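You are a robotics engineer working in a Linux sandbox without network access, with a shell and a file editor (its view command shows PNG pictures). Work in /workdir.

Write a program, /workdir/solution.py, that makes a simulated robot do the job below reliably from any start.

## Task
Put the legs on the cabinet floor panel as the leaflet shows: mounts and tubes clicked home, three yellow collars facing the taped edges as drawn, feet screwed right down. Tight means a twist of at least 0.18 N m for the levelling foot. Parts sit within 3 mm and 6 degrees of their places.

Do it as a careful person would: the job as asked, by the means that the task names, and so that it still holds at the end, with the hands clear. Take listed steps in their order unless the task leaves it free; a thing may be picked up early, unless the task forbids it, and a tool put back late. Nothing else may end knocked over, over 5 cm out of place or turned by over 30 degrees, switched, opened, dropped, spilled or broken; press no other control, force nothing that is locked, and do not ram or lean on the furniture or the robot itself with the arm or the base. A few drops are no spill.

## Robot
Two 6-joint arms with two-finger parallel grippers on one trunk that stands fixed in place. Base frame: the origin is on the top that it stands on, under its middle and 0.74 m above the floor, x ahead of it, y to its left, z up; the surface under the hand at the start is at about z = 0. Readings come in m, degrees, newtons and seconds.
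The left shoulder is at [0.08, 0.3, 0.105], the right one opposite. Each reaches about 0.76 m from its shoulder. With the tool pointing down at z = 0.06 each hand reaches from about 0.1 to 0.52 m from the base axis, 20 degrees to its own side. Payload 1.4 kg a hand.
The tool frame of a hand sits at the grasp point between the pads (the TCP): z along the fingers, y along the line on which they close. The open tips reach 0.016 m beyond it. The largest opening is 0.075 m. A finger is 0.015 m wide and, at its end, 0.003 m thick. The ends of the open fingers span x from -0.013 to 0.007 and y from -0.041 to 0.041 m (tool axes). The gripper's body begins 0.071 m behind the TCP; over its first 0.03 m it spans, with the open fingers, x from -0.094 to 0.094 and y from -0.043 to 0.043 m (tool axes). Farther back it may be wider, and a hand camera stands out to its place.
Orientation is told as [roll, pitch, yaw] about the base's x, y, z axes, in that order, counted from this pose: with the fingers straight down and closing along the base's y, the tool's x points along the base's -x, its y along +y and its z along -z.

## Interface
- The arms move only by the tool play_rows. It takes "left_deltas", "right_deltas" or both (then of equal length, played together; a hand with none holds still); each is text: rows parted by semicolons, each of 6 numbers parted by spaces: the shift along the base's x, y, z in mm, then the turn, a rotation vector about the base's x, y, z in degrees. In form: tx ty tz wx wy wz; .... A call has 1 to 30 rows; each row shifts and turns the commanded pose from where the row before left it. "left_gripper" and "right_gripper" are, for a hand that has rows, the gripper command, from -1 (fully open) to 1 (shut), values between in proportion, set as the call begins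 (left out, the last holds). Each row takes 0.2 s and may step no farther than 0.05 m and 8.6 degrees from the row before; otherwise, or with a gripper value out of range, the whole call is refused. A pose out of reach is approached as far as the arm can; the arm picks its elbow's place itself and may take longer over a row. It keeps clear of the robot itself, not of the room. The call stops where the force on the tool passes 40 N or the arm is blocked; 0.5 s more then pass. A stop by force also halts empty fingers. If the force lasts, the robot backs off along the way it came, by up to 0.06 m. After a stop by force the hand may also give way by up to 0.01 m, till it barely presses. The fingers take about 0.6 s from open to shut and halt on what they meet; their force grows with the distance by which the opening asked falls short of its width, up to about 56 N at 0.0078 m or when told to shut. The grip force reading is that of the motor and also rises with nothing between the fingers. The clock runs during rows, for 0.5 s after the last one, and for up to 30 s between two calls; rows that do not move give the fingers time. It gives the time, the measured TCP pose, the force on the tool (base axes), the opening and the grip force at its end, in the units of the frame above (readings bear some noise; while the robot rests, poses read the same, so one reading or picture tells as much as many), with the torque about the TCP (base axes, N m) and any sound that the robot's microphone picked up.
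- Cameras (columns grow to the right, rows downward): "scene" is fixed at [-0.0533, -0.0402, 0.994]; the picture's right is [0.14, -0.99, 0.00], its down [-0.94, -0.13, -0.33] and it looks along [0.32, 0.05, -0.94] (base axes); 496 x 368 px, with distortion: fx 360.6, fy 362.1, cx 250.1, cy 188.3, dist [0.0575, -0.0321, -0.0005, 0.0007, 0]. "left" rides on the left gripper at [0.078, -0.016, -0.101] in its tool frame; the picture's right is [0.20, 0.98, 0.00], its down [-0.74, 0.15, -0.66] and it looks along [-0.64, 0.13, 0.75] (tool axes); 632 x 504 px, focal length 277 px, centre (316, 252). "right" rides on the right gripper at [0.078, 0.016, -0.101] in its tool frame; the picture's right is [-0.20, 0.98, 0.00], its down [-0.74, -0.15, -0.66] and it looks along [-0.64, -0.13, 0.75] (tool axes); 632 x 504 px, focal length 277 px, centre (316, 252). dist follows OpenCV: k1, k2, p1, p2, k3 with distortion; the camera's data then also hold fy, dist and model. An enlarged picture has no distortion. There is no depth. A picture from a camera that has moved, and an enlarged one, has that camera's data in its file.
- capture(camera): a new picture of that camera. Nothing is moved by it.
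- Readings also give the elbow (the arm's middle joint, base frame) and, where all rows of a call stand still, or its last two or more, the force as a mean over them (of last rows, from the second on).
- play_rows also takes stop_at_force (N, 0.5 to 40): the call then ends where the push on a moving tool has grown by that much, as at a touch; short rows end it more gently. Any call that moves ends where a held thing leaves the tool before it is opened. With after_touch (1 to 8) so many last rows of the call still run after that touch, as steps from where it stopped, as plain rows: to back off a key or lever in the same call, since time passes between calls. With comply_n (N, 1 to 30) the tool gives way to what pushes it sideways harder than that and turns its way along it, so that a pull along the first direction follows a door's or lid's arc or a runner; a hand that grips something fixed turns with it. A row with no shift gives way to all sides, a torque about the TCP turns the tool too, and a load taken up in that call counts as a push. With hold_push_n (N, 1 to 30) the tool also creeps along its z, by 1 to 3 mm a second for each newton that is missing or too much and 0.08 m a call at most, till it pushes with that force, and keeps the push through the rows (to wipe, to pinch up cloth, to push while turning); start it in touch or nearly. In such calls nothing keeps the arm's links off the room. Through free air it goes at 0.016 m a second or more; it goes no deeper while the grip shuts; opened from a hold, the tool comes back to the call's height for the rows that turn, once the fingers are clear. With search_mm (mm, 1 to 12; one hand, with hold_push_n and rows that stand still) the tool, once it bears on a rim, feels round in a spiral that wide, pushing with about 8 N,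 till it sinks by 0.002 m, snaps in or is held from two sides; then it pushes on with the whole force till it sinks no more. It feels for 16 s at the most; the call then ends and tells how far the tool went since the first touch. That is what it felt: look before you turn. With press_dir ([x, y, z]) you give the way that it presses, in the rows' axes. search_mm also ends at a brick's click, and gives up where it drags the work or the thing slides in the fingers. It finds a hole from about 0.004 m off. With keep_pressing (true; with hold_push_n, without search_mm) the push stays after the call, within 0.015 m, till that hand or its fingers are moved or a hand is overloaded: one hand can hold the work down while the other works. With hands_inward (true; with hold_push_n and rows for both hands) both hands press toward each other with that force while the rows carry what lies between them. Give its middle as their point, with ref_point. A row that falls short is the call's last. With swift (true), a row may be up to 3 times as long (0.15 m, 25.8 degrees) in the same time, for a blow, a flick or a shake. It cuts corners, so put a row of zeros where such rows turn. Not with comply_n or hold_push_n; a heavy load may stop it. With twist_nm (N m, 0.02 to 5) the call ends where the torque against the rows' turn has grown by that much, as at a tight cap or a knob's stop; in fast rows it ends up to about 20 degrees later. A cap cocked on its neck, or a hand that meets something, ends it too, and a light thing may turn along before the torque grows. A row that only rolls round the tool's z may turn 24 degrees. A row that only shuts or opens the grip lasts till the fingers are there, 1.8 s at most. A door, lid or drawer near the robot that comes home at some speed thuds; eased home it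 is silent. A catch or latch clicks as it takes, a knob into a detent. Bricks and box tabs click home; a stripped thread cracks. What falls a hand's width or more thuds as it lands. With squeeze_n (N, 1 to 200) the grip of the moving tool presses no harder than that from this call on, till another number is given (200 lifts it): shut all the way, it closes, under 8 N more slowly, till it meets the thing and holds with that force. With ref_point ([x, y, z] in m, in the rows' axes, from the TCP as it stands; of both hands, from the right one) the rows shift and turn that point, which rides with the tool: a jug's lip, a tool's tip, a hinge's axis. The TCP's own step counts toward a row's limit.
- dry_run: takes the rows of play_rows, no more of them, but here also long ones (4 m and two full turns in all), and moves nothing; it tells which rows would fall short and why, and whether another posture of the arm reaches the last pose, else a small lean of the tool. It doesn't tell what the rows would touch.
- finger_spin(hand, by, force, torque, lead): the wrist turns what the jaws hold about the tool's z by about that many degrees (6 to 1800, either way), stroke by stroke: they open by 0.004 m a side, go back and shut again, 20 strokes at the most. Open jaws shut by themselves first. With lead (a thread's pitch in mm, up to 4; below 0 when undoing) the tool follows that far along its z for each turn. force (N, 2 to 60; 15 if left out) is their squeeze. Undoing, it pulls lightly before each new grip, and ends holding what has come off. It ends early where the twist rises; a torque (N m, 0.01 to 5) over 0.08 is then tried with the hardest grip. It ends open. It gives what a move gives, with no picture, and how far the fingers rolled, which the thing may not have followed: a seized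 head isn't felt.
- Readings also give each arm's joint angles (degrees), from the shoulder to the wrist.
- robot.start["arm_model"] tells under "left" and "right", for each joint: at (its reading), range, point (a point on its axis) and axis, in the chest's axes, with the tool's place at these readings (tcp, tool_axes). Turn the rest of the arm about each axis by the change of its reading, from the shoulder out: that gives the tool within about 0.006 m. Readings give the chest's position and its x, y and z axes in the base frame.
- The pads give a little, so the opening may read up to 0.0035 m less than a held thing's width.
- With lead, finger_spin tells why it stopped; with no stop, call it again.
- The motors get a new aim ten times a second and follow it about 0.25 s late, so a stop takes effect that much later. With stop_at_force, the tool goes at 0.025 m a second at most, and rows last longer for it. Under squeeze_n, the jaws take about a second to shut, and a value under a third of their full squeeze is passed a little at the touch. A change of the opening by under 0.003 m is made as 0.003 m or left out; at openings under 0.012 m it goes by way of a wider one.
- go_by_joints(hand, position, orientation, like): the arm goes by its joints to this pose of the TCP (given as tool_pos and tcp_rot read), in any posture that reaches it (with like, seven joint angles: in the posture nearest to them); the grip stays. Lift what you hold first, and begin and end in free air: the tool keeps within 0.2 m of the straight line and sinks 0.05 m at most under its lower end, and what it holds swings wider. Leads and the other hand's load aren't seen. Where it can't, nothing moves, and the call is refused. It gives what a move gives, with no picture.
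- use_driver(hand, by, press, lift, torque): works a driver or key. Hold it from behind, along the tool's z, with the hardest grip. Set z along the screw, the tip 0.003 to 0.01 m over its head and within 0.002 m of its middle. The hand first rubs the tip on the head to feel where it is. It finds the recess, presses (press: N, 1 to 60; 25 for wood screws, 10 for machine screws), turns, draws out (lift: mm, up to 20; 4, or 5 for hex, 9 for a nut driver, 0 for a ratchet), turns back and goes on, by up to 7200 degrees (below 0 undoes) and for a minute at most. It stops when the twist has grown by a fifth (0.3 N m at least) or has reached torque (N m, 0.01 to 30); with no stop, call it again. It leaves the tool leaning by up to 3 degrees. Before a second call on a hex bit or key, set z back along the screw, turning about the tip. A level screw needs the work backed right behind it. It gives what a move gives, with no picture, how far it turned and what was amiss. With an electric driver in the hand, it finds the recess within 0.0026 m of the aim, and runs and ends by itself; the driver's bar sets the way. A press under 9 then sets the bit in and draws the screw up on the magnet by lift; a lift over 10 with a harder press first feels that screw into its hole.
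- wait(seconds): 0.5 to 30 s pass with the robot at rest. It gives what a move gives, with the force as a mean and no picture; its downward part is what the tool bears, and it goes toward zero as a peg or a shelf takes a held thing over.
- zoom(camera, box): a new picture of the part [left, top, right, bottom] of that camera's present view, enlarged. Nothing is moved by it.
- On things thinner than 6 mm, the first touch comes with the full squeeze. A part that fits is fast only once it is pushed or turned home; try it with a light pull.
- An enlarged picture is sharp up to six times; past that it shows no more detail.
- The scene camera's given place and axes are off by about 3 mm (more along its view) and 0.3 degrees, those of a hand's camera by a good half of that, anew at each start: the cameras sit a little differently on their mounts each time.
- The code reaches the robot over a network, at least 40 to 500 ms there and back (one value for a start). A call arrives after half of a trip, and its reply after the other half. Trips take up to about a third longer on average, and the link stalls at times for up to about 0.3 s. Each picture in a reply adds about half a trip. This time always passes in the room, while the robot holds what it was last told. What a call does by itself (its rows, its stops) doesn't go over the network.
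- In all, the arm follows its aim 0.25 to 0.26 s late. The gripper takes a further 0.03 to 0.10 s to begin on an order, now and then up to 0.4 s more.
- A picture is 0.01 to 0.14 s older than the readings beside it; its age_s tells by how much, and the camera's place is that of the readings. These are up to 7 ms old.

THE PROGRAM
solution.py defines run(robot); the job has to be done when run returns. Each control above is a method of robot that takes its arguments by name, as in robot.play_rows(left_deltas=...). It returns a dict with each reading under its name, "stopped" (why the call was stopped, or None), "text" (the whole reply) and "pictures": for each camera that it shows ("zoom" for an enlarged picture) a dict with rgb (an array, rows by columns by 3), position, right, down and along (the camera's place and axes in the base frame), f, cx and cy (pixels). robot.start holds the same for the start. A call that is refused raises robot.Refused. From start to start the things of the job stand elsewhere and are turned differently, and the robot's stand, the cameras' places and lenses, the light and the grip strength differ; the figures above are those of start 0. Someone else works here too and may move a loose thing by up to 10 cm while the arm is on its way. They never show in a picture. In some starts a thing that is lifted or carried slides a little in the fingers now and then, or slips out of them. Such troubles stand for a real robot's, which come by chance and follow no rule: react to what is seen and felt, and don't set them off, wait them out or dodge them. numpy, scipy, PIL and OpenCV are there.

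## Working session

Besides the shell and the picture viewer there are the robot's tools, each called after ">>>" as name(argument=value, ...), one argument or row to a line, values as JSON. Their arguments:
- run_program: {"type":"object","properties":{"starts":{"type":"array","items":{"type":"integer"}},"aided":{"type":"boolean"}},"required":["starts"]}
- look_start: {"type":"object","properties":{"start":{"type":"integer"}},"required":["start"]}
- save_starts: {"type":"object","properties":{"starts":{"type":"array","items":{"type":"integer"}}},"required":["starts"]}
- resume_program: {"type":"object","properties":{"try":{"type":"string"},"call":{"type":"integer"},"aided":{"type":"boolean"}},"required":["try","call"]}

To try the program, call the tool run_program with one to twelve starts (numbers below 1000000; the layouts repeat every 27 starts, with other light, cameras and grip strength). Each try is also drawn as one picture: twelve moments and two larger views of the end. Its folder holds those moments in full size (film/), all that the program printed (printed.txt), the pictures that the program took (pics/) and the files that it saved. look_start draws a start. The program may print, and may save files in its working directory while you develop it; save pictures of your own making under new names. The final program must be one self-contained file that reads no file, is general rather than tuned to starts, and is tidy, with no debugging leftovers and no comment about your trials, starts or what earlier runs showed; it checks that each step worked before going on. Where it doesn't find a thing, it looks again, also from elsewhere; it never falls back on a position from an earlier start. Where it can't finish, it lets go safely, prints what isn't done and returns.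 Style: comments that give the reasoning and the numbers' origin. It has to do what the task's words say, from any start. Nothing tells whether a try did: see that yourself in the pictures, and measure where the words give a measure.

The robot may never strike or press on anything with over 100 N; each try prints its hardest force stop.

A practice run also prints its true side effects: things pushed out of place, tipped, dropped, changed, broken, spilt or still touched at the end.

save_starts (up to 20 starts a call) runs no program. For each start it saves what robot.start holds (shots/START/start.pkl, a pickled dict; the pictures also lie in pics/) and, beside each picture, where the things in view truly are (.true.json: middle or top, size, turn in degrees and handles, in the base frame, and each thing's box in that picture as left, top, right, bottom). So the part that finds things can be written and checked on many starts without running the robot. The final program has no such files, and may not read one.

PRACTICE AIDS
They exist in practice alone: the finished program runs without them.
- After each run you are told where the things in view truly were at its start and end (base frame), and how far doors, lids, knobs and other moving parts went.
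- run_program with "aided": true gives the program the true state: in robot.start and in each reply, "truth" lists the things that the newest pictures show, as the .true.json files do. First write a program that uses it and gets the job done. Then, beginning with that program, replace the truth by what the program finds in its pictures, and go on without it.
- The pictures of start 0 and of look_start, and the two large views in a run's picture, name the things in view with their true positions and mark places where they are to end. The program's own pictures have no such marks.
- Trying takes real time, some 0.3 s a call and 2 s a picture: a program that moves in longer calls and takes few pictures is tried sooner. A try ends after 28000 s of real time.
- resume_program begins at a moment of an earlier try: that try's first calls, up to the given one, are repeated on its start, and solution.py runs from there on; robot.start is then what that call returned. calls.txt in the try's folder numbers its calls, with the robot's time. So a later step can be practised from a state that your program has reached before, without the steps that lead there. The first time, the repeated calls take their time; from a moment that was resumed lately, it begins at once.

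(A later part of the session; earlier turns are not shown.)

>>> run_program(
  starts=[216,219,222,224,226,228,230,233,235,237,239,241],
)

```text
start 216: the program ran to its end; ended at 1751 s after 1040 calls; force stops 0; side effects: none; picture: runs/075_start216/film.png
truly, at the start (base frame, m): cabinet floor panel middle [0.29, 0.059, 0.009], turned -91.0 degrees; plinth collar middle [0.395, 0.244, 0.012], turned -62.0 degrees; plinth collar middle [0.449, 0.342, 0.012], turned -95.0 degrees; plinth collar middle [0.487, 0.123, 0.012], turned -31.0 degrees; leg mount middle [0.197, 0.241, 0.018], turned -85.0 degrees; leg tube middle [0.374, -0.122, 0.052], turned -87.0 degrees; levelling foot middle [0.104, -0.063, 0.021], turned -75.0 degrees; leg mount middle [0.163, 0.356, 0.018], turned -104.0 degrees; leg tube middle [0.382, -0.211, 0.052], turned -77.0 degrees; levelling foot middle [0.182, -0.191, 0.021], turned -87.0 degrees; leg mount middle [0.292, 0.246, 0.018], turned -81.0 degrees; leg tube middle [0.502, -0.155, 0.052], turned -104.0 degrees; levelling foot middle [0.278, -0.144, 0.021], turned -61.0 degrees; leg mount middle [0.286, 0.344, 0.018], turned -104.0 degrees; leg tube middle [0.485, -0.247, 0.052], turned -69.0 degrees; levelling foot middle [0.297, -0.257, 0.021], turned -83.0 degrees
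truly, at the end (base frame, m): cabinet floor panel middle [0.29, 0.06, 0.009], turned -91.0 degrees; plinth collar middle [0.195, -0.03, 0.096], turned -92.0 degrees; plinth collar middle [0.198, 0.153, 0.096], turned -91.0 degrees; plinth collar middle [0.376, -0.04, 0.096], turned -1.0 degrees; leg mount middle [0.201, -0.031, 0.027], turned 179.0 degrees; leg tube middle [0.38, 0.15, 0.074], turned -49.0 degrees; levelling foot middle [0.38, 0.15, 0.121], turned 57.0 degrees; leg mount middle [0.204, 0.153, 0.027], turned -91.0 degrees; levelling foot middle [0.377, -0.034, 0.121], turned -68.0 degrees; leg mount middle [0.377, -0.034, 0.027], turned 179.0 degrees; leg tube middle [0.204, 0.153, 0.074], turned -54.0 degrees; levelling foot middle [0.201, -0.031, 0.121], turned -47.0 degrees; leg mount middle [0.38, 0.15, 0.027], turned -91.0 degrees; leg tube middle [0.377, -0.034, 0.074], turned -35.0 degrees; levelling foot middle [0.204, 0.153, 0.121], turned 32.0 degrees; rail end stop middle [0.235, -0.324, 0.019], turned -90.0 degrees
Looking again: a foot isn't where it was.
Done: four legs are clicked home, with their collars and tight feet.

start 219: the program ran to its end; ended at 1922 s after 1041 calls; force stops 0; side effects: none; picture: runs/075_start219/film.png
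truly, at the start (base frame, m): cabinet floor panel middle [0.35, 0.036, 0.009], turned -88.0 degrees; plinth collar middle [0.412, 0.243, 0.012], turned -76.0 degrees; plinth collar middle [0.437, 0.351, 0.012], turned -120.0 degrees; plinth collar middle [0.492, 0.231, 0.012], turned 3.0 degrees; leg mount middle [0.123, 0.195, 0.018], turned -97.0 degrees; leg tube middle [0.383, -0.159, 0.052], turned -81.0 degrees; levelling foot middle [0.122, -0.12, 0.021], turned -70.0 degrees; leg mount middle [0.21, 0.281, 0.018], turned -106.0 degrees; leg tube middle [0.393, -0.256, 0.052], turned -94.0 degrees; levelling foot middle [0.206, -0.229, 0.021], turned -105.0 degrees; leg mount middle [0.311, 0.243, 0.018], turned -82.0 degrees; leg tube middle [0.469, -0.145, 0.052], turned -106.0 degrees; levelling foot middle [0.306, -0.164, 0.021], turned -90.0 degrees; leg mount middle [0.319, 0.326, 0.018], turned -83.0 degrees; leg tube middle [0.497, -0.229, 0.052], turned -75.0 degrees; levelling foot middle [0.305, -0.257, 0.021], turned -87.0 degrees
truly, at the end (base frame, m): cabinet floor panel middle [0.351, 0.036, 0.009], turned -88.0 degrees; plinth collar middle [0.261, -0.058, 0.096], turned -88.0 degrees; plinth collar middle [0.443, -0.059, 0.096], turned 3.0 degrees; plinth collar middle [0.254, 0.125, 0.096], turned -88.0 degrees; leg mount middle [0.26, 0.125, 0.027], turned -88.0 degrees; leg tube middle [0.436, 0.131, 0.074], turned -71.0 degrees; levelling foot middle [0.26, 0.125, 0.121], turned -37.0 degrees; leg mount middle [0.436, 0.131, 0.027], turned -178.0 degrees; leg tube middle [0.267, -0.059, 0.074], turned -50.0 degrees; levelling foot middle [0.443, -0.052, 0.121], turned -69.0 degrees; leg mount middle [0.443, -0.052, 0.027], turned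 -88.0 degrees; leg tube middle [0.443, -0.052, 0.074], turned -95.0 degrees; levelling foot middle [0.436, 0.131, 0.121], turned -93.0 degrees; leg mount middle [0.267, -0.059, 0.027], turned -178.0 degrees; leg tube middle [0.26, 0.125, 0.074], turned -26.0 degrees; levelling foot middle [0.267, -0.059, 0.121], turned -106.0 degrees
Done: four legs are clicked home, with their collars and tight feet.

start 222: the program ran to its end; ended at 1730 s after 1060 calls; force stops 0; side effects: none; picture: runs/075_start222/film.png
truly, at the start (base frame, m): cabinet floor panel middle [0.304, 0.038, 0.009], turned -94.0 degrees; plinth collar middle [0.421, 0.222, 0.012], turned -88.0 degrees; plinth collar middle [0.352, 0.355, 0.012], turned -91.0 degrees; plinth collar middle [0.484, 0.212, 0.012], turned 1.0 degrees; leg mount middle [0.156, 0.236, 0.018], turned -93.0 degrees; leg tube middle [0.397, -0.156, 0.052], turned -86.0 degrees; leg mount middle [0.163, 0.331, 0.018], turned -94.0 degrees; leg tube middle [0.392, -0.234, 0.052], turned -85.0 degrees; levelling foot middle [0.229, -0.271, 0.021], turned -101.0 degrees; leg mount middle [0.282, 0.242, 0.018], turned -112.0 degrees; leg tube middle [0.492, -0.144, 0.052], turned -92.0 degrees; levelling foot middle [0.298, -0.153, 0.021], turned -92.0 degrees; leg mount middle [0.248, 0.328, 0.018], turned -88.0 degrees; leg tube middle [0.499, -0.221, 0.052], turned -84.0 degrees; levelling foot middle [0.316, -0.255, 0.021], turned -61.0 degrees; purple oven breaker middle [0.345, -0.316, 0.037], turned -90.0 degrees
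truly, at the end (base frame, m): cabinet floor panel middle [0.304, 0.038, 0.009], turned -94.0 degrees; plinth collar middle [0.217, 0.137, 0.096], turned -94.0 degrees; plinth collar middle [0.385, -0.068, 0.096], turned -4.0 degrees; plinth collar middle [0.203, -0.047, 0.096], turned -95.0 degrees; leg mount middle [0.399, 0.123, 0.027], turned 176.0 degrees; leg tube middle [0.399, 0.123, 0.074], turned -5.0 degrees; levelling foot middle [0.224, 0.136, 0.121], turned -84.0 degrees; leg mount middle [0.224, 0.136, 0.027], turned 175.0 degrees; leg tube middle [0.21, -0.048, 0.074], turned -41.0 degrees; levelling foot middle [0.385, -0.061, 0.121], turned -37.0 degrees; leg mount middle [0.21, -0.048, 0.027], turned 176.0 degrees; leg tube middle [0.224, 0.136, 0.074], turned -49.0 degrees; levelling foot middle [0.399, 0.123, 0.121], turned -31.0 degrees; leg mount middle [0.385, -0.061, 0.027], turned 86.0 degrees; leg tube middle [0.385, -0.061, 0.074], turned -62.0 degrees; levelling foot middle [0.21, -0.048, 0.121], turned -75.0 degrees
Looking again: a mount isn't where it was.
Done: four legs are clicked home, with their collars and tight feet.

start 224: the program ran to its end; ended at 1809 s after 993 calls; force stops 0; side effects: none; picture: runs/075_start224/film.png
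truly, at the start (base frame, m): cabinet floor panel middle [0.327, 0.034, 0.009], turned -89.0 degrees; plinth collar middle [0.415, 0.211, 0.012], turned -79.0 degrees; plinth collar middle [0.465, 0.332, 0.012], turned -122.0 degrees; plinth collar middle [0.51, 0.152, 0.012], turned 21.0 degrees; leg mount middle [0.164, 0.232, 0.018], turned -81.0 degrees; leg tube middle [0.401, -0.143, 0.052], turned -85.0 degrees; levelling foot middle [0.135, -0.083, 0.021], turned -61.0 degrees; leg mount middle [0.186, 0.344, 0.018], turned -96.0 degrees; leg tube middle [0.398, -0.253, 0.052], turned -101.0 degrees; levelling foot middle [0.228, -0.161, 0.021], turned -94.0 degrees; leg mount middle [0.318, 0.238, 0.018], turned -97.0 degrees; leg tube middle [0.483, -0.152, 0.052], turned -99.0 degrees; levelling foot middle [0.336, -0.154, 0.021], turned -89.0 degrees; leg mount middle [0.309, 0.339, 0.018], turned -94.0 degrees; leg tube middle [0.509, -0.24, 0.052], turned -86.0 degrees; levelling foot middle [0.253, -0.259, 0.021], turned -108.0 degrees
truly, at the end (base frame, m): cabinet floor panel middle [0.327, 0.034, 0.009], turned -89.0 degrees; plinth collar middle [0.233, 0.125, 0.096], turned -90.0 degrees; plinth collar middle [0.235, -0.058, 0.096], turned -92.0 degrees; plinth collar middle [0.417, -0.064, 0.096], turned 0.0 degrees; leg mount middle [0.239, 0.125, 0.027], turned -89.0 degrees; leg tube middle [0.415, 0.127, 0.074], turned 16.0 degrees; levelling foot middle [0.239, 0.125, 0.121], turned 23.0 degrees; leg mount middle [0.415, 0.127, 0.027], turned -89.0 degrees; levelling foot middle [0.415, 0.127, 0.121], turned -75.0 degrees; leg mount middle [0.241, -0.058, 0.027], turned 179.0 degrees; leg tube middle [0.239, 0.125, 0.074], turned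 -48.0 degrees; levelling foot middle [0.417, -0.057, 0.121], turned -82.0 degrees; leg mount middle [0.417, -0.057, 0.027], turned -180.0 degrees; leg tube middle [0.417, -0.057, 0.074], turned -59.0 degrees; levelling foot middle [0.241, -0.058, 0.121], turned -105.0 degrees; rail end stop middle [0.235, -0.324, 0.019], turned -90.0 degrees
Done: four legs are clicked home, with their collars and tight feet.

start 226: the program ran to its end; ended at 1697 s after 1063 calls; force stops 0; side effects: none; picture: runs/075_start226/film.png
truly, at the start (base frame, m): cabinet floor panel middle [0.336, 0.05, 0.009], turned -95.0 degrees; plinth collar middle [0.418, 0.248, 0.012], turned -93.0 degrees; plinth collar middle [0.42, 0.323, 0.012], turned -128.0 degrees; plinth collar middle [0.492, 0.264, 0.012], turned -4.0 degrees; leg mount middle [0.173, 0.256, 0.018], turned -93.0 degrees; leg tube middle [0.383, -0.158, 0.052], turned -99.0 degrees; levelling foot middle [0.11, -0.122, 0.021], turned -73.0 degrees; leg mount middle [0.158, 0.337, 0.018], turned -91.0 degrees; leg tube middle [0.375, -0.251, 0.052], turned -89.0 degrees; levelling foot middle [0.205, -0.179, 0.021], turned -77.0 degrees; leg mount middle [0.292, 0.251, 0.018], turned -96.0 degrees; leg tube middle [0.495, -0.144, 0.052], turned -75.0 degrees; levelling foot middle [0.291, -0.151, 0.021], turned -97.0 degrees; leg mount middle [0.281, 0.333, 0.018], turned -101.0 degrees; leg tube middle [0.491, -0.236, 0.052], turned -68.0 degrees; levelling foot middle [0.257, -0.262, 0.021], turned -90.0 degrees
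truly, at the end (base frame, m): cabinet floor panel middle [0.336, 0.052, 0.009], turned -95.0 degrees; plinth collar middle [0.235, -0.032, 0.096], turned -95.0 degrees; plinth collar middle [0.25, 0.152, 0.096], turned -95.0 degrees; plinth collar middle [0.417, -0.053, 0.096], turned -5.0 degrees; leg mount middle [0.241, -0.032, 0.027], turned 176.0 degrees; leg tube middle [0.432, 0.137, 0.074], turned -15.0 degrees; levelling foot middle [0.256, 0.151, 0.121], turned -10.0 degrees; leg mount middle [0.417, -0.047, 0.027], turned -95.0 degrees; levelling foot middle [0.432, 0.137, 0.121], turned -32.0 degrees; leg mount middle [0.256, 0.151, 0.027], turned -95.0 degrees; leg tube middle [0.256, 0.151, 0.074], turned -29.0 degrees; levelling foot middle [0.241, -0.032, 0.121], turned -79.0 degrees; leg mount middle [0.432, 0.137, 0.027], turned -95.0 degrees; leg tube middle [0.417, -0.047, 0.074], turned -43.0 degrees; levelling foot middle [0.417, -0.047, 0.121], turned -44.0 degrees; rail end stop middle [0.235, -0.324, 0.019], turned -90.0 degrees
Looking again: a collar isn't where it was.
Done: four legs are clicked home, with their collars and tight feet.

start 228: the program ran to its end; ended at 1918 s after 1175 calls; force stops 0; side effects: none; picture: runs/075_start228/film.png
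truly, at the start (base frame, m): cabinet floor panel middle [0.302, 0.138, 0.009], turned -92.0 degrees; plinth collar middle [0.489, 0.236, 0.012], turned -93.0 degrees; plinth collar middle [0.392, 0.32, 0.012], turned -124.0 degrees; plinth collar middle [0.431, 0.429, 0.012], turned 32.0 degrees; leg mount middle [0.194, 0.351, 0.018], turned -99.0 degrees; leg tube middle [0.37, -0.047, 0.052], turned -93.0 degrees; levelling foot middle [0.217, -0.046, 0.021], turned -95.0 degrees; leg mount middle [0.153, 0.447, 0.018], turned -119.0 degrees; leg tube middle [0.377, -0.149, 0.052], turned -106.0 degrees; levelling foot middle [0.166, -0.126, 0.021], turned -78.0 degrees; leg mount middle [0.297, 0.35, 0.018], turned -112.0 degrees; leg tube middle [0.494, -0.058, 0.052], turned -104.0 degrees; levelling foot middle [0.295, -0.046, 0.021], turned -97.0 degrees; leg mount middle [0.32, 0.453, 0.018], turned -100.0 degrees; leg tube middle [0.478, -0.169, 0.052], turned -72.0 degrees; levelling foot middle [0.282, -0.148, 0.021], turned -65.0 degrees
truly, at the end (base frame, m): cabinet floor panel middle [0.302, 0.138, 0.009], turned -92.0 degrees; plinth collar middle [0.388, 0.037, 0.096], turned -2.0 degrees; plinth collar middle [0.21, 0.235, 0.096], turned -93.0 degrees; plinth collar middle [0.206, 0.05, 0.096], turned -92.0 degrees; leg mount middle [0.388, 0.043, 0.027], turned 178.0 degrees; leg tube middle [0.218, 0.233, 0.074], turned -60.0 degrees; levelling foot middle [0.212, 0.05, 0.121], turned -123.0 degrees; leg mount middle [0.218, 0.233, 0.027], turned -92.0 degrees; leg tube middle [0.394, 0.227, 0.074], turned -47.0 degrees; levelling foot middle [0.394, 0.227, 0.121], turned -18.0 degrees; leg mount middle [0.212, 0.05, 0.027], turned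 178.0 degrees; leg tube middle [0.388, 0.043, 0.074], turned -87.0 degrees; levelling foot middle [0.218, 0.233, 0.121], turned -92.0 degrees; leg mount middle [0.394, 0.227, 0.027], turned 178.0 degrees; leg tube middle [0.212, 0.05, 0.074], turned -21.0 degrees; levelling foot middle [0.388, 0.043, 0.121], turned -42.0 degrees
Looking again: stopped in row 5 (left hand): the held thing left the tool; the commanded pose is now the measured one.
Looking again: stopped in row 5 (left hand): the held thing left the tool; the commanded pose is now the measured one.
Done: four legs are clicked home, with their collars and tight feet.

start 230: the program ran to its end; ended at 1749 s after 1139 calls; force stops 0; side effects: none; picture: runs/075_start230/film.png
truly, at the start (base frame, m): cabinet floor panel middle [0.356, 0.054, 0.009], turned -93.0 degrees; plinth collar middle [0.419, 0.237, 0.012], turned -57.0 degrees; plinth collar middle [0.4, 0.355, 0.012], turned -84.0 degrees; plinth collar middle [0.497, 0.241, 0.012], turned -1.0 degrees; leg mount middle [0.151, 0.188, 0.018], turned -73.0 degrees; leg tube middle [0.372, -0.145, 0.052], turned -89.0 degrees; levelling foot middle [0.092, -0.094, 0.021], turned -71.0 degrees; leg mount middle [0.165, 0.286, 0.018], turned -80.0 degrees; leg tube middle [0.382, -0.24, 0.052], turned -98.0 degrees; levelling foot middle [0.201, -0.225, 0.021], turned -55.0 degrees; leg mount middle [0.263, 0.247, 0.018], turned -82.0 degrees; leg tube middle [0.432, -0.129, 0.052], turned -96.0 degrees; levelling foot middle [0.306, -0.147, 0.021], turned -95.0 degrees; leg mount middle [0.312, 0.352, 0.018], turned -78.0 degrees; leg tube middle [0.465, -0.246, 0.052], turned -67.0 degrees; levelling foot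 middle [0.306, -0.237, 0.021], turned -98.0 degrees
truly, at the end (base frame, m): cabinet floor panel middle [0.356, 0.054, 0.009], turned -93.0 degrees; plinth collar middle [0.258, -0.034, 0.096], turned -93.0 degrees; plinth collar middle [0.44, -0.048, 0.096], turned -3.0 degrees; plinth collar middle [0.267, 0.15, 0.096], turned -93.0 degrees; leg mount middle [0.265, -0.034, 0.027], turned 177.0 degrees; leg tube middle [0.449, 0.142, 0.074], turned 6.0 degrees; levelling foot middle [0.273, 0.15, 0.121], turned -19.0 degrees; leg mount middle [0.441, -0.042, 0.027], turned 178.0 degrees; leg tube middle [0.273, 0.15, 0.074], turned -37.0 degrees; levelling foot middle [0.265, -0.034, 0.121], turned -10.0 degrees; leg mount middle [0.449, 0.142, 0.027], turned -93.0 degrees; leg tube middle [0.265, -0.034, 0.074], turned -72.0 degrees; levelling foot middle [0.449, 0.142, 0.121], turned -80.0 degrees; leg mount middle [0.273, 0.15, 0.027], turned -3.0 degrees; leg tube middle [0.441, -0.042, 0.074], turned -32.0 degrees; levelling foot middle [0.441, -0.042, 0.121], turned -57.0 degrees
Looking again: a mount isn't where it was.
Looking again: stopped in row 1 (left hand): the held thing left the tool; the commanded pose is now the measured one.
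Done: four legs are clicked home, with their collars and tight feet.

start 233: the program ran to its end; ended at 1672 s after 1083 calls; force stops 0; side effects: none; picture: runs/075_start233/film.png
truly, at the start (base frame, m): cabinet floor panel middle [0.355, 0.054, 0.009], turned -90.0 degrees; plinth collar middle [0.411, 0.243, 0.012], turned -75.0 degrees; plinth collar middle [0.449, 0.34, 0.012], turned -115.0 degrees; plinth collar middle [0.486, 0.247, 0.012], turned 7.0 degrees; leg mount middle [0.085, 0.149, 0.018], turned -50.0 degrees; leg tube middle [0.372, -0.132, 0.052], turned -103.0 degrees; levelling foot middle [0.161, -0.026, 0.021], turned -105.0 degrees; leg mount middle [0.193, 0.259, 0.018], turned -92.0 degrees; leg tube middle [0.389, -0.209, 0.052], turned -118.0 degrees; levelling foot middle [0.207, -0.133, 0.021], turned -91.0 degrees; leg mount middle [0.315, 0.24, 0.018], turned -92.0 degrees; leg tube middle [0.482, -0.155, 0.052], turned -68.0 degrees; levelling foot middle [0.285, -0.132, 0.021], turned -92.0 degrees; leg mount middle [0.325, 0.349, 0.018], turned -93.0 degrees; leg tube middle [0.493, -0.24, 0.052], turned -78.0 degrees; levelling foot middle [0.271, -0.214, 0.021], turned -98.0 degrees
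truly, at the end (base frame, m): cabinet floor panel middle [0.355, 0.055, 0.009], turned -90.0 degrees; plinth collar middle [0.261, -0.037, 0.096], turned -90.0 degrees; plinth collar middle [0.262, 0.148, 0.096], turned -91.0 degrees; plinth collar middle [0.443, -0.045, 0.096], turned -1.0 degrees; leg mount middle [0.269, 0.147, 0.027], turned 0.0 degrees; leg tube middle [0.445, 0.146, 0.074], turned -83.0 degrees; levelling foot middle [0.269, 0.147, 0.121], turned -7.0 degrees; leg mount middle [0.267, -0.037, 0.027], turned 179.0 degrees; leg tube middle [0.267, -0.037, 0.074], turned -85.0 degrees; levelling foot middle [0.443, -0.038, 0.121], turned -101.0 degrees; leg mount middle [0.445, 0.146, 0.027], turned -91.0 degrees; leg tube middle [0.443, -0.038, 0.074], turned -63.0 degrees; levelling foot middle [0.445, 0.146, 0.121], turned -66.0 degrees; leg mount middle [0.443, -0.038, 0.027], turned 90.0 degrees; leg tube middle [0.269, 0.147, 0.074], turned -26.0 degrees; levelling foot middle [0.267, -0.037, 0.121], turned -56.0 degrees
Looking again: a foot isn't where it was.
Done: four legs are clicked home, with their collars and tight feet.

start 235: the program ran to its end; ended at 2240 s after 1093 calls; force stops 0; side effects: none; picture: runs/075_start235/film.png
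truly, at the start (base frame, m): cabinet floor panel middle [0.3, 0.049, 0.009], turned -87.0 degrees; plinth collar middle [0.369, 0.248, 0.012], turned -89.0 degrees; plinth collar middle [0.392, 0.332, 0.012], turned -106.0 degrees; plinth collar middle [0.464, 0.283, 0.012], turned 1.0 degrees; leg mount middle [0.108, 0.158, 0.018], turned -69.0 degrees; leg tube middle [0.366, -0.133, 0.052], turned -89.0 degrees; levelling foot middle [0.192, -0.147, 0.021], turned -56.0 degrees; leg mount middle [0.227, 0.32, 0.018], turned -72.0 degrees; leg tube middle [0.403, -0.213, 0.052], turned -95.0 degrees; levelling foot middle [0.109, -0.165, 0.021], turned -95.0 degrees; leg mount middle [0.287, 0.237, 0.018], turned -91.0 degrees; leg tube middle [0.495, -0.086, 0.052], turned -102.0 degrees; levelling foot middle [0.286, -0.157, 0.021], turned -99.0 degrees; leg mount middle [0.313, 0.349, 0.018], turned -85.0 degrees; leg tube middle [0.495, -0.175, 0.052], turned -66.0 degrees; levelling foot middle [0.293, -0.257, 0.021], turned -70.0 degrees
truly, at the end (base frame, m): cabinet floor panel middle [0.3, 0.049, 0.009], turned -87.0 degrees; plinth collar middle [0.203, 0.137, 0.096], turned -88.0 degrees; plinth collar middle [0.211, -0.047, 0.096], turned -87.0 degrees; plinth collar middle [0.393, -0.045, 0.096], turned 2.0 degrees; leg mount middle [0.209, 0.137, 0.027], turned -88.0 degrees; leg tube middle [0.385, 0.145, 0.074], turned -57.0 degrees; levelling foot middle [0.385, 0.145, 0.121], turned 40.0 degrees; leg mount middle [0.385, 0.145, 0.027], turned -87.0 degrees; levelling foot middle [0.393, -0.039, 0.121], turned -95.0 degrees; leg mount middle [0.217, -0.046, 0.027], turned -178.0 degrees; levelling foot middle [0.217, -0.046, 0.121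], turned -76.0 degrees; leg mount middle [0.393, -0.039, 0.027], turned -177.0 degrees; leg tube middle [0.393, -0.039, 0.074], turned -35.0 degrees; levelling foot middle [0.209, 0.137, 0.121], turned 50.0 degrees; purple oven breaker middle [0.345, -0.316, 0.037], turned -90.0 degrees; rail end stop middle [0.235, -0.324, 0.019], turned -90.0 degrees
Looking again: a foot isn't where it was.
Done: four legs are clicked home, with their collars and tight feet.

start 237: the program ran to its end; ended at 2016 s after 1150 calls; force stops 0; side effects: none; picture: runs/075_start237/film.png
truly, at the start (base frame, m): cabinet floor panel middle [0.283, 0.137, 0.009], turned -95.0 degrees; plinth collar middle [0.503, 0.249, 0.012], turned -99.0 degrees; plinth collar middle [0.419, 0.375, 0.012], turned -109.0 degrees; plinth collar middle [0.512, 0.362, 0.012], turned -11.0 degrees; leg mount middle [0.218, 0.335, 0.018], turned -111.0 degrees; leg tube middle [0.395, -0.055, 0.052], turned -93.0 degrees; levelling foot middle [0.178, -0.058, 0.021], turned -98.0 degrees; leg mount middle [0.187, 0.42, 0.018], turned -95.0 degrees; leg tube middle [0.377, -0.117, 0.052], turned -84.0 degrees; levelling foot middle [0.175, -0.154, 0.021], turned -80.0 degrees; leg mount middle [0.322, 0.333, 0.018], turned -97.0 degrees; leg tube middle [0.491, 0.073, 0.052], turned -88.0 degrees; levelling foot middle [0.276, -0.051, 0.021], turned -91.0 degrees; leg mount middle [0.297, 0.449, 0.018], turned -103.0 degrees; leg tube middle [0.456, -0.06, 0.052], turned -87.0 degrees; levelling foot middle [0.306, -0.157, 0.021], turned -103.0 degrees
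truly, at the end (base frame, m): cabinet floor panel middle [0.282, 0.138, 0.009], turned -95.0 degrees; plinth collar middle [0.182, 0.054, 0.096], turned -95.0 degrees; plinth collar middle [0.197, 0.238, 0.096], turned -96.0 degrees; plinth collar middle [0.362, 0.033, 0.096], turned -5.0 degrees; leg mount middle [0.203, 0.237, 0.027], turned -95.0 degrees; leg tube middle [0.188, 0.054, 0.074], turned -52.0 degrees; levelling foot middle [0.188, 0.054, 0.121], turned -108.0 degrees; leg mount middle [0.363, 0.039, 0.027], turned -95.0 degrees; leg tube middle [0.363, 0.039, 0.074], turned -69.0 degrees; levelling foot middle [0.363, 0.039, 0.121], turned -47.0 degrees; leg mount middle [0.188, 0.054, 0.027], turned 175.0 degrees; leg tube middle [0.203, 0.237, 0.074], turned -65.0 degrees; levelling foot middle [0.379, 0.223, 0.121], turned -72.0 degrees; leg mount middle [0.379, 0.223, 0.027], turned 175.0 degrees; leg tube middle [0.379, 0.223, 0.074], turned 87.0 degrees; levelling foot middle [0.203, 0.237, 0.121], turned -63.0 degrees
Looking again: stopped in row 4 (left hand): the held thing left the tool; the commanded pose is now the measured one.
Looking again: the left hand is held up 8 mm short.
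Looking again: stopped in row 5 (left hand): the held thing left the tool; the commanded pose is now the measured one.
Done: four legs are clicked home, with their collars and tight feet.

start 239: the program ran to its end; ended at 1561 s after 1034 calls; force stops 0; side effects: none; picture: runs/075_start239/film.png
truly, at the start (base frame, m): cabinet floor panel middle [0.349, 0.045, 0.009], turned -97.0 degrees; plinth collar middle [0.401, 0.234, 0.012], turned -82.0 degrees; plinth collar middle [0.467, 0.33, 0.012], turned -72.0 degrees; plinth collar middle [0.482, 0.258, 0.012], turned -15.0 degrees; leg mount middle [0.128, 0.215, 0.018], turned -95.0 degrees; leg tube middle [0.372, -0.14, 0.052], turned -90.0 degrees; levelling foot middle [0.137, -0.032, 0.021], turned -80.0 degrees; leg mount middle [0.212, 0.308, 0.018], turned -59.0 degrees; leg tube middle [0.383, -0.247, 0.052], turned -80.0 degrees; levelling foot middle [0.129, -0.175, 0.021], turned -108.0 degrees; leg mount middle [0.326, 0.242, 0.018], turned -82.0 degrees; leg tube middle [0.466, -0.149, 0.052], turned -97.0 degrees; levelling foot middle [0.261, -0.155, 0.021], turned -106.0 degrees; leg mount middle [0.315, 0.361, 0.018], turned -87.0 degrees; leg tube middle [0.527, -0.237, 0.052], turned -96.0 degrees; levelling foot middle [0.261, -0.254, 0.021], turned -78.0 degrees
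truly, at the end (base frame, m): cabinet floor panel middle [0.349, 0.045, 0.009], turned -97.0 degrees; plinth collar middle [0.267, 0.149, 0.096], turned -97.0 degrees; plinth collar middle [0.244, -0.034, 0.096], turned -97.0 degrees; plinth collar middle [0.424, -0.063, 0.096], turned -7.0 degrees; leg mount middle [0.274, 0.147, 0.027], turned -97.0 degrees; leg tube middle [0.448, 0.126, 0.074], turned -60.0 degrees; levelling foot middle [0.274, 0.147, 0.121], turned 12.0 degrees; leg mount middle [0.448, 0.126, 0.027], turned -97.0 degrees; leg tube middle [0.251, -0.035, 0.074], turned -37.0 degrees; levelling foot middle [0.251, -0.035, 0.121], turned -90.0 degrees; leg mount middle [0.251, -0.035, 0.027], turned 173.0 degrees; leg tube middle [0.426, -0.057, 0.074], turned -85.0 degrees; levelling foot middle [0.448, 0.126, 0.121], turned -87.0 degrees; leg mount middle [0.426, -0.057, 0.027], turned 83.0 degrees; leg tube middle [0.274, 0.147, 0.074], turned -37.0 degrees; levelling foot middle [0.426, -0.057, 0.121], turned -35.0 degrees
Looking again: a mount isn't where it was.
Done: four legs are clicked home, with their collars and tight feet.

start 241: the program ran to its end; ended at 1658 s after 971 calls; force stops 0; side effects: none; picture: runs/075_start241/film.png
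truly, at the start (base frame, m): cabinet floor panel middle [0.303, 0.14, 0.009], turned -86.0 degrees; plinth collar middle [0.399, 0.348, 0.012], turned -81.0 degrees; plinth collar middle [0.491, 0.426, 0.012], turned -84.0 degrees; plinth collar middle [0.522, 0.328, 0.012], turned -14.0 degrees; leg mount middle [0.216, 0.344, 0.018], turned -87.0 degrees; leg tube middle [0.368, -0.047, 0.052], turned -82.0 degrees; levelling foot middle [0.187, -0.047, 0.021], turned -89.0 degrees; leg mount middle [0.227, 0.433, 0.018], turned -85.0 degrees; leg tube middle [0.398, -0.117, 0.052], turned -73.0 degrees; levelling foot middle [0.18, -0.16, 0.021], turned -90.0 degrees; leg mount middle [0.316, 0.359, 0.018], turned -89.0 degrees; leg tube middle [0.455, -0.052, 0.052], turned -95.0 degrees; levelling foot middle [0.279, -0.048, 0.021], turned -98.0 degrees; leg mount middle [0.327, 0.445, 0.018], turned -73.0 degrees; leg tube middle [0.465, -0.12, 0.052], turned -90.0 degrees; levelling foot middle [0.29, -0.139, 0.021], turned -87.0 degrees
truly, at the end (base frame, m): cabinet floor panel middle [0.302, 0.141, 0.009], turned -87.0 degrees; plinth collar middle [0.214, 0.044, 0.096], turned -87.0 degrees; plinth collar middle [0.203, 0.228, 0.096], turned -87.0 degrees; plinth collar middle [0.398, 0.048, 0.096], turned 3.0 degrees; leg mount middle [0.21, 0.228, 0.027], turned -87.0 degrees; leg tube middle [0.21, 0.228, 0.074], turned -49.0 degrees; levelling foot middle [0.386, 0.238, 0.121], turned -30.0 degrees; leg mount middle [0.386, 0.238, 0.027], turned -87.0 degrees; leg tube middle [0.221, 0.044, 0.074], turned -19.0 degrees; levelling foot middle [0.396, 0.054, 0.121], turned -52.0 degrees; leg mount middle [0.221, 0.044, 0.027], turned -176.0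 degrees; leg tube middle [0.386, 0.238, 0.074], turned -70.0 degrees; levelling foot middle [0.221, 0.044, 0.121], turned -127.0 degrees; leg mount middle [0.396, 0.054, 0.027], turned -177.0 degrees; leg tube middle [0.396, 0.054, 0.074], turned -104.0 degrees; levelling foot middle [0.21, 0.228, 0.121], turned -54.0 degrees
Done: four legs are clicked home, with their collars and tight feet.
```

View /workdir/runs/075_start237/film.png

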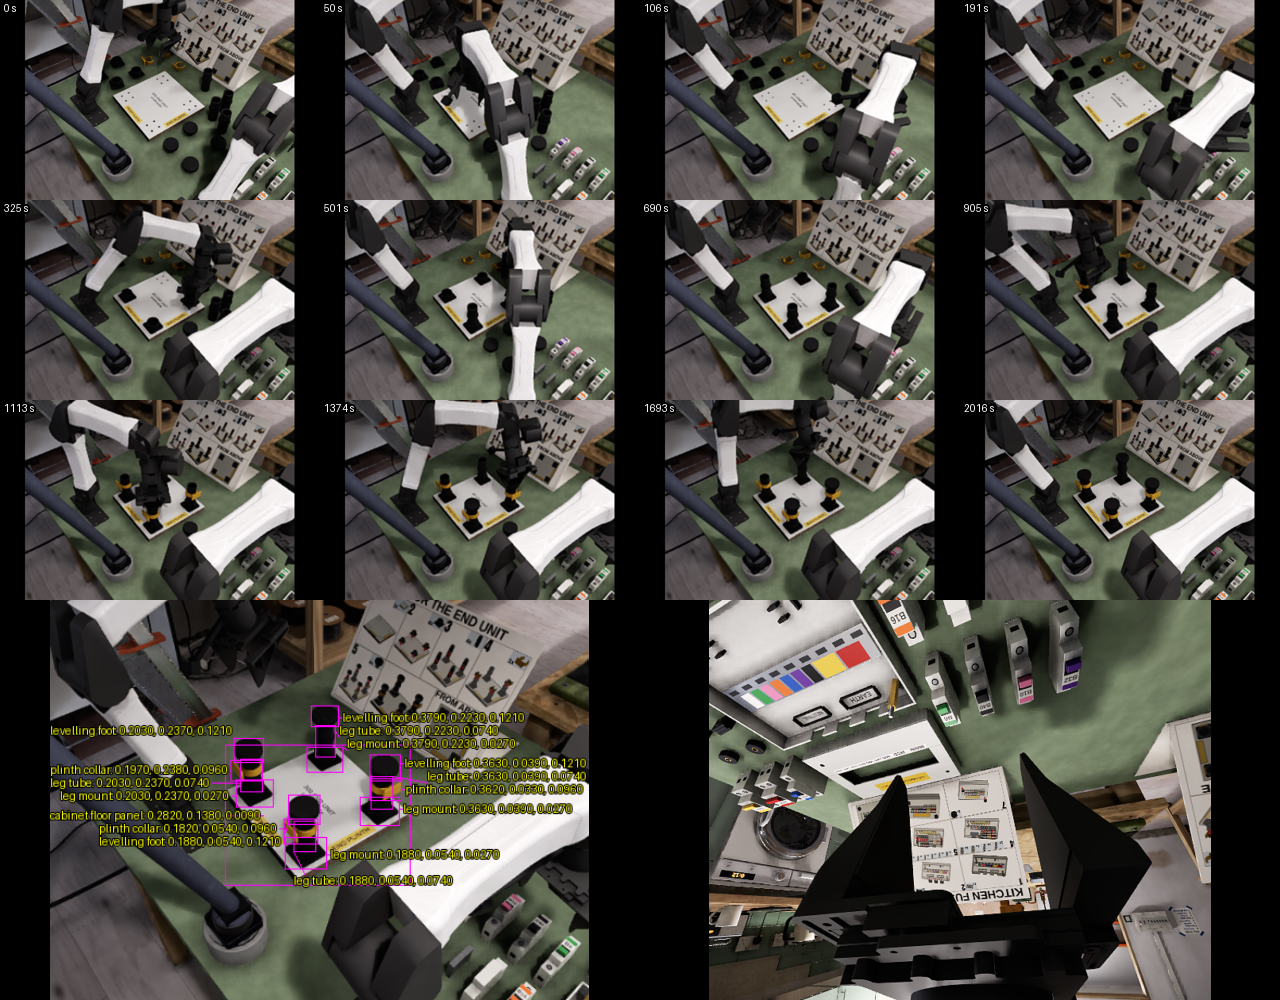

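View /workdir/runs/075_start228/film.png

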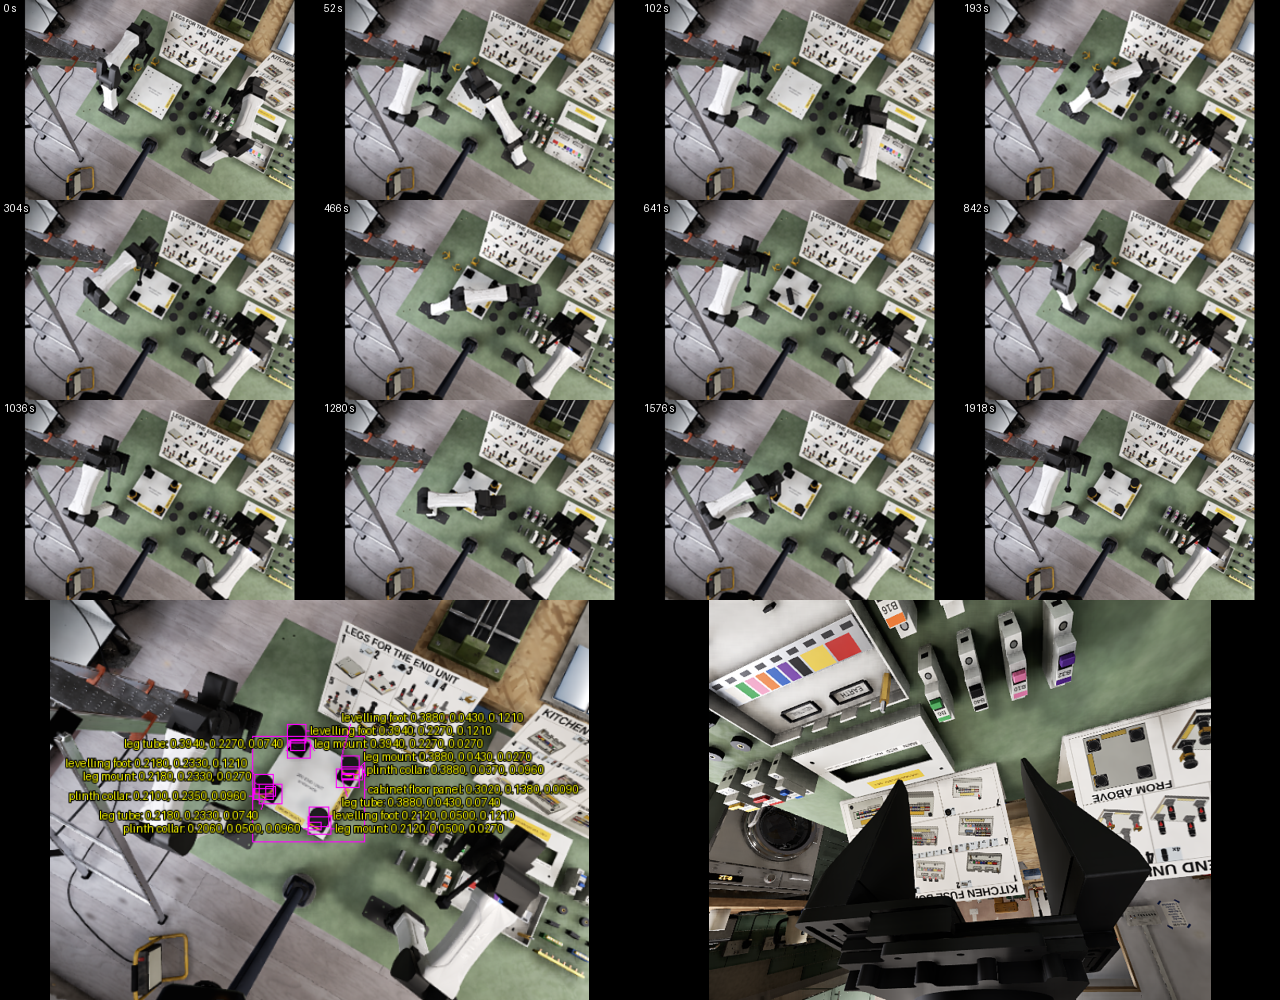

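```bash
cd /workdir && ls runs/075_start237 && for s in 216 219 222 224 226 228 230 233 235 237 239 241; do echo "$s: snap $(grep -c snap runs/075_start$s/calls.txt) pop $(grep -c pop runs/075_start$s/calls.txt) thud $(grep -c thud runs/075_start$s/calls.txt) crack $(grep -c crack runs/075_start$s/calls.txt)"; done; sed -n 100,106p runs/075_start237/calls.txt | cut -c1-250
```

```text
calls.txt
film
film.png
pics
printed.txt
solution.py
216: snap 0 pop 0 thud 0 crack 0
219: snap 0 pop 0 thud 0 crack 0
222: snap 0 pop 0 thud 0 crack 0
224: snap 0 pop 0 thud 0 crack 0
226: snap 0 pop 0 thud 0 crack 0
228: snap 0 pop 0 thud 0 crack 0
230: snap 0 pop 0 thud 0 crack 0
233: snap 0 pop 0 thud 0 crack 0
235: snap 0 pop 0 thud 0 crack 0
237: snap 0 pop 0 thud 0 crack 0
239: snap 0 pop 0 thud 0 crack 0
241: snap 0 pop 0 thud 0 crack 0
100 189.1 s play_rows
101 189.3 s capture
102 191.3 s play_rows
103 191.5 s capture
104 194.7 s play_rows
105 194.9 s capture
106 198.3 s play_rows
```

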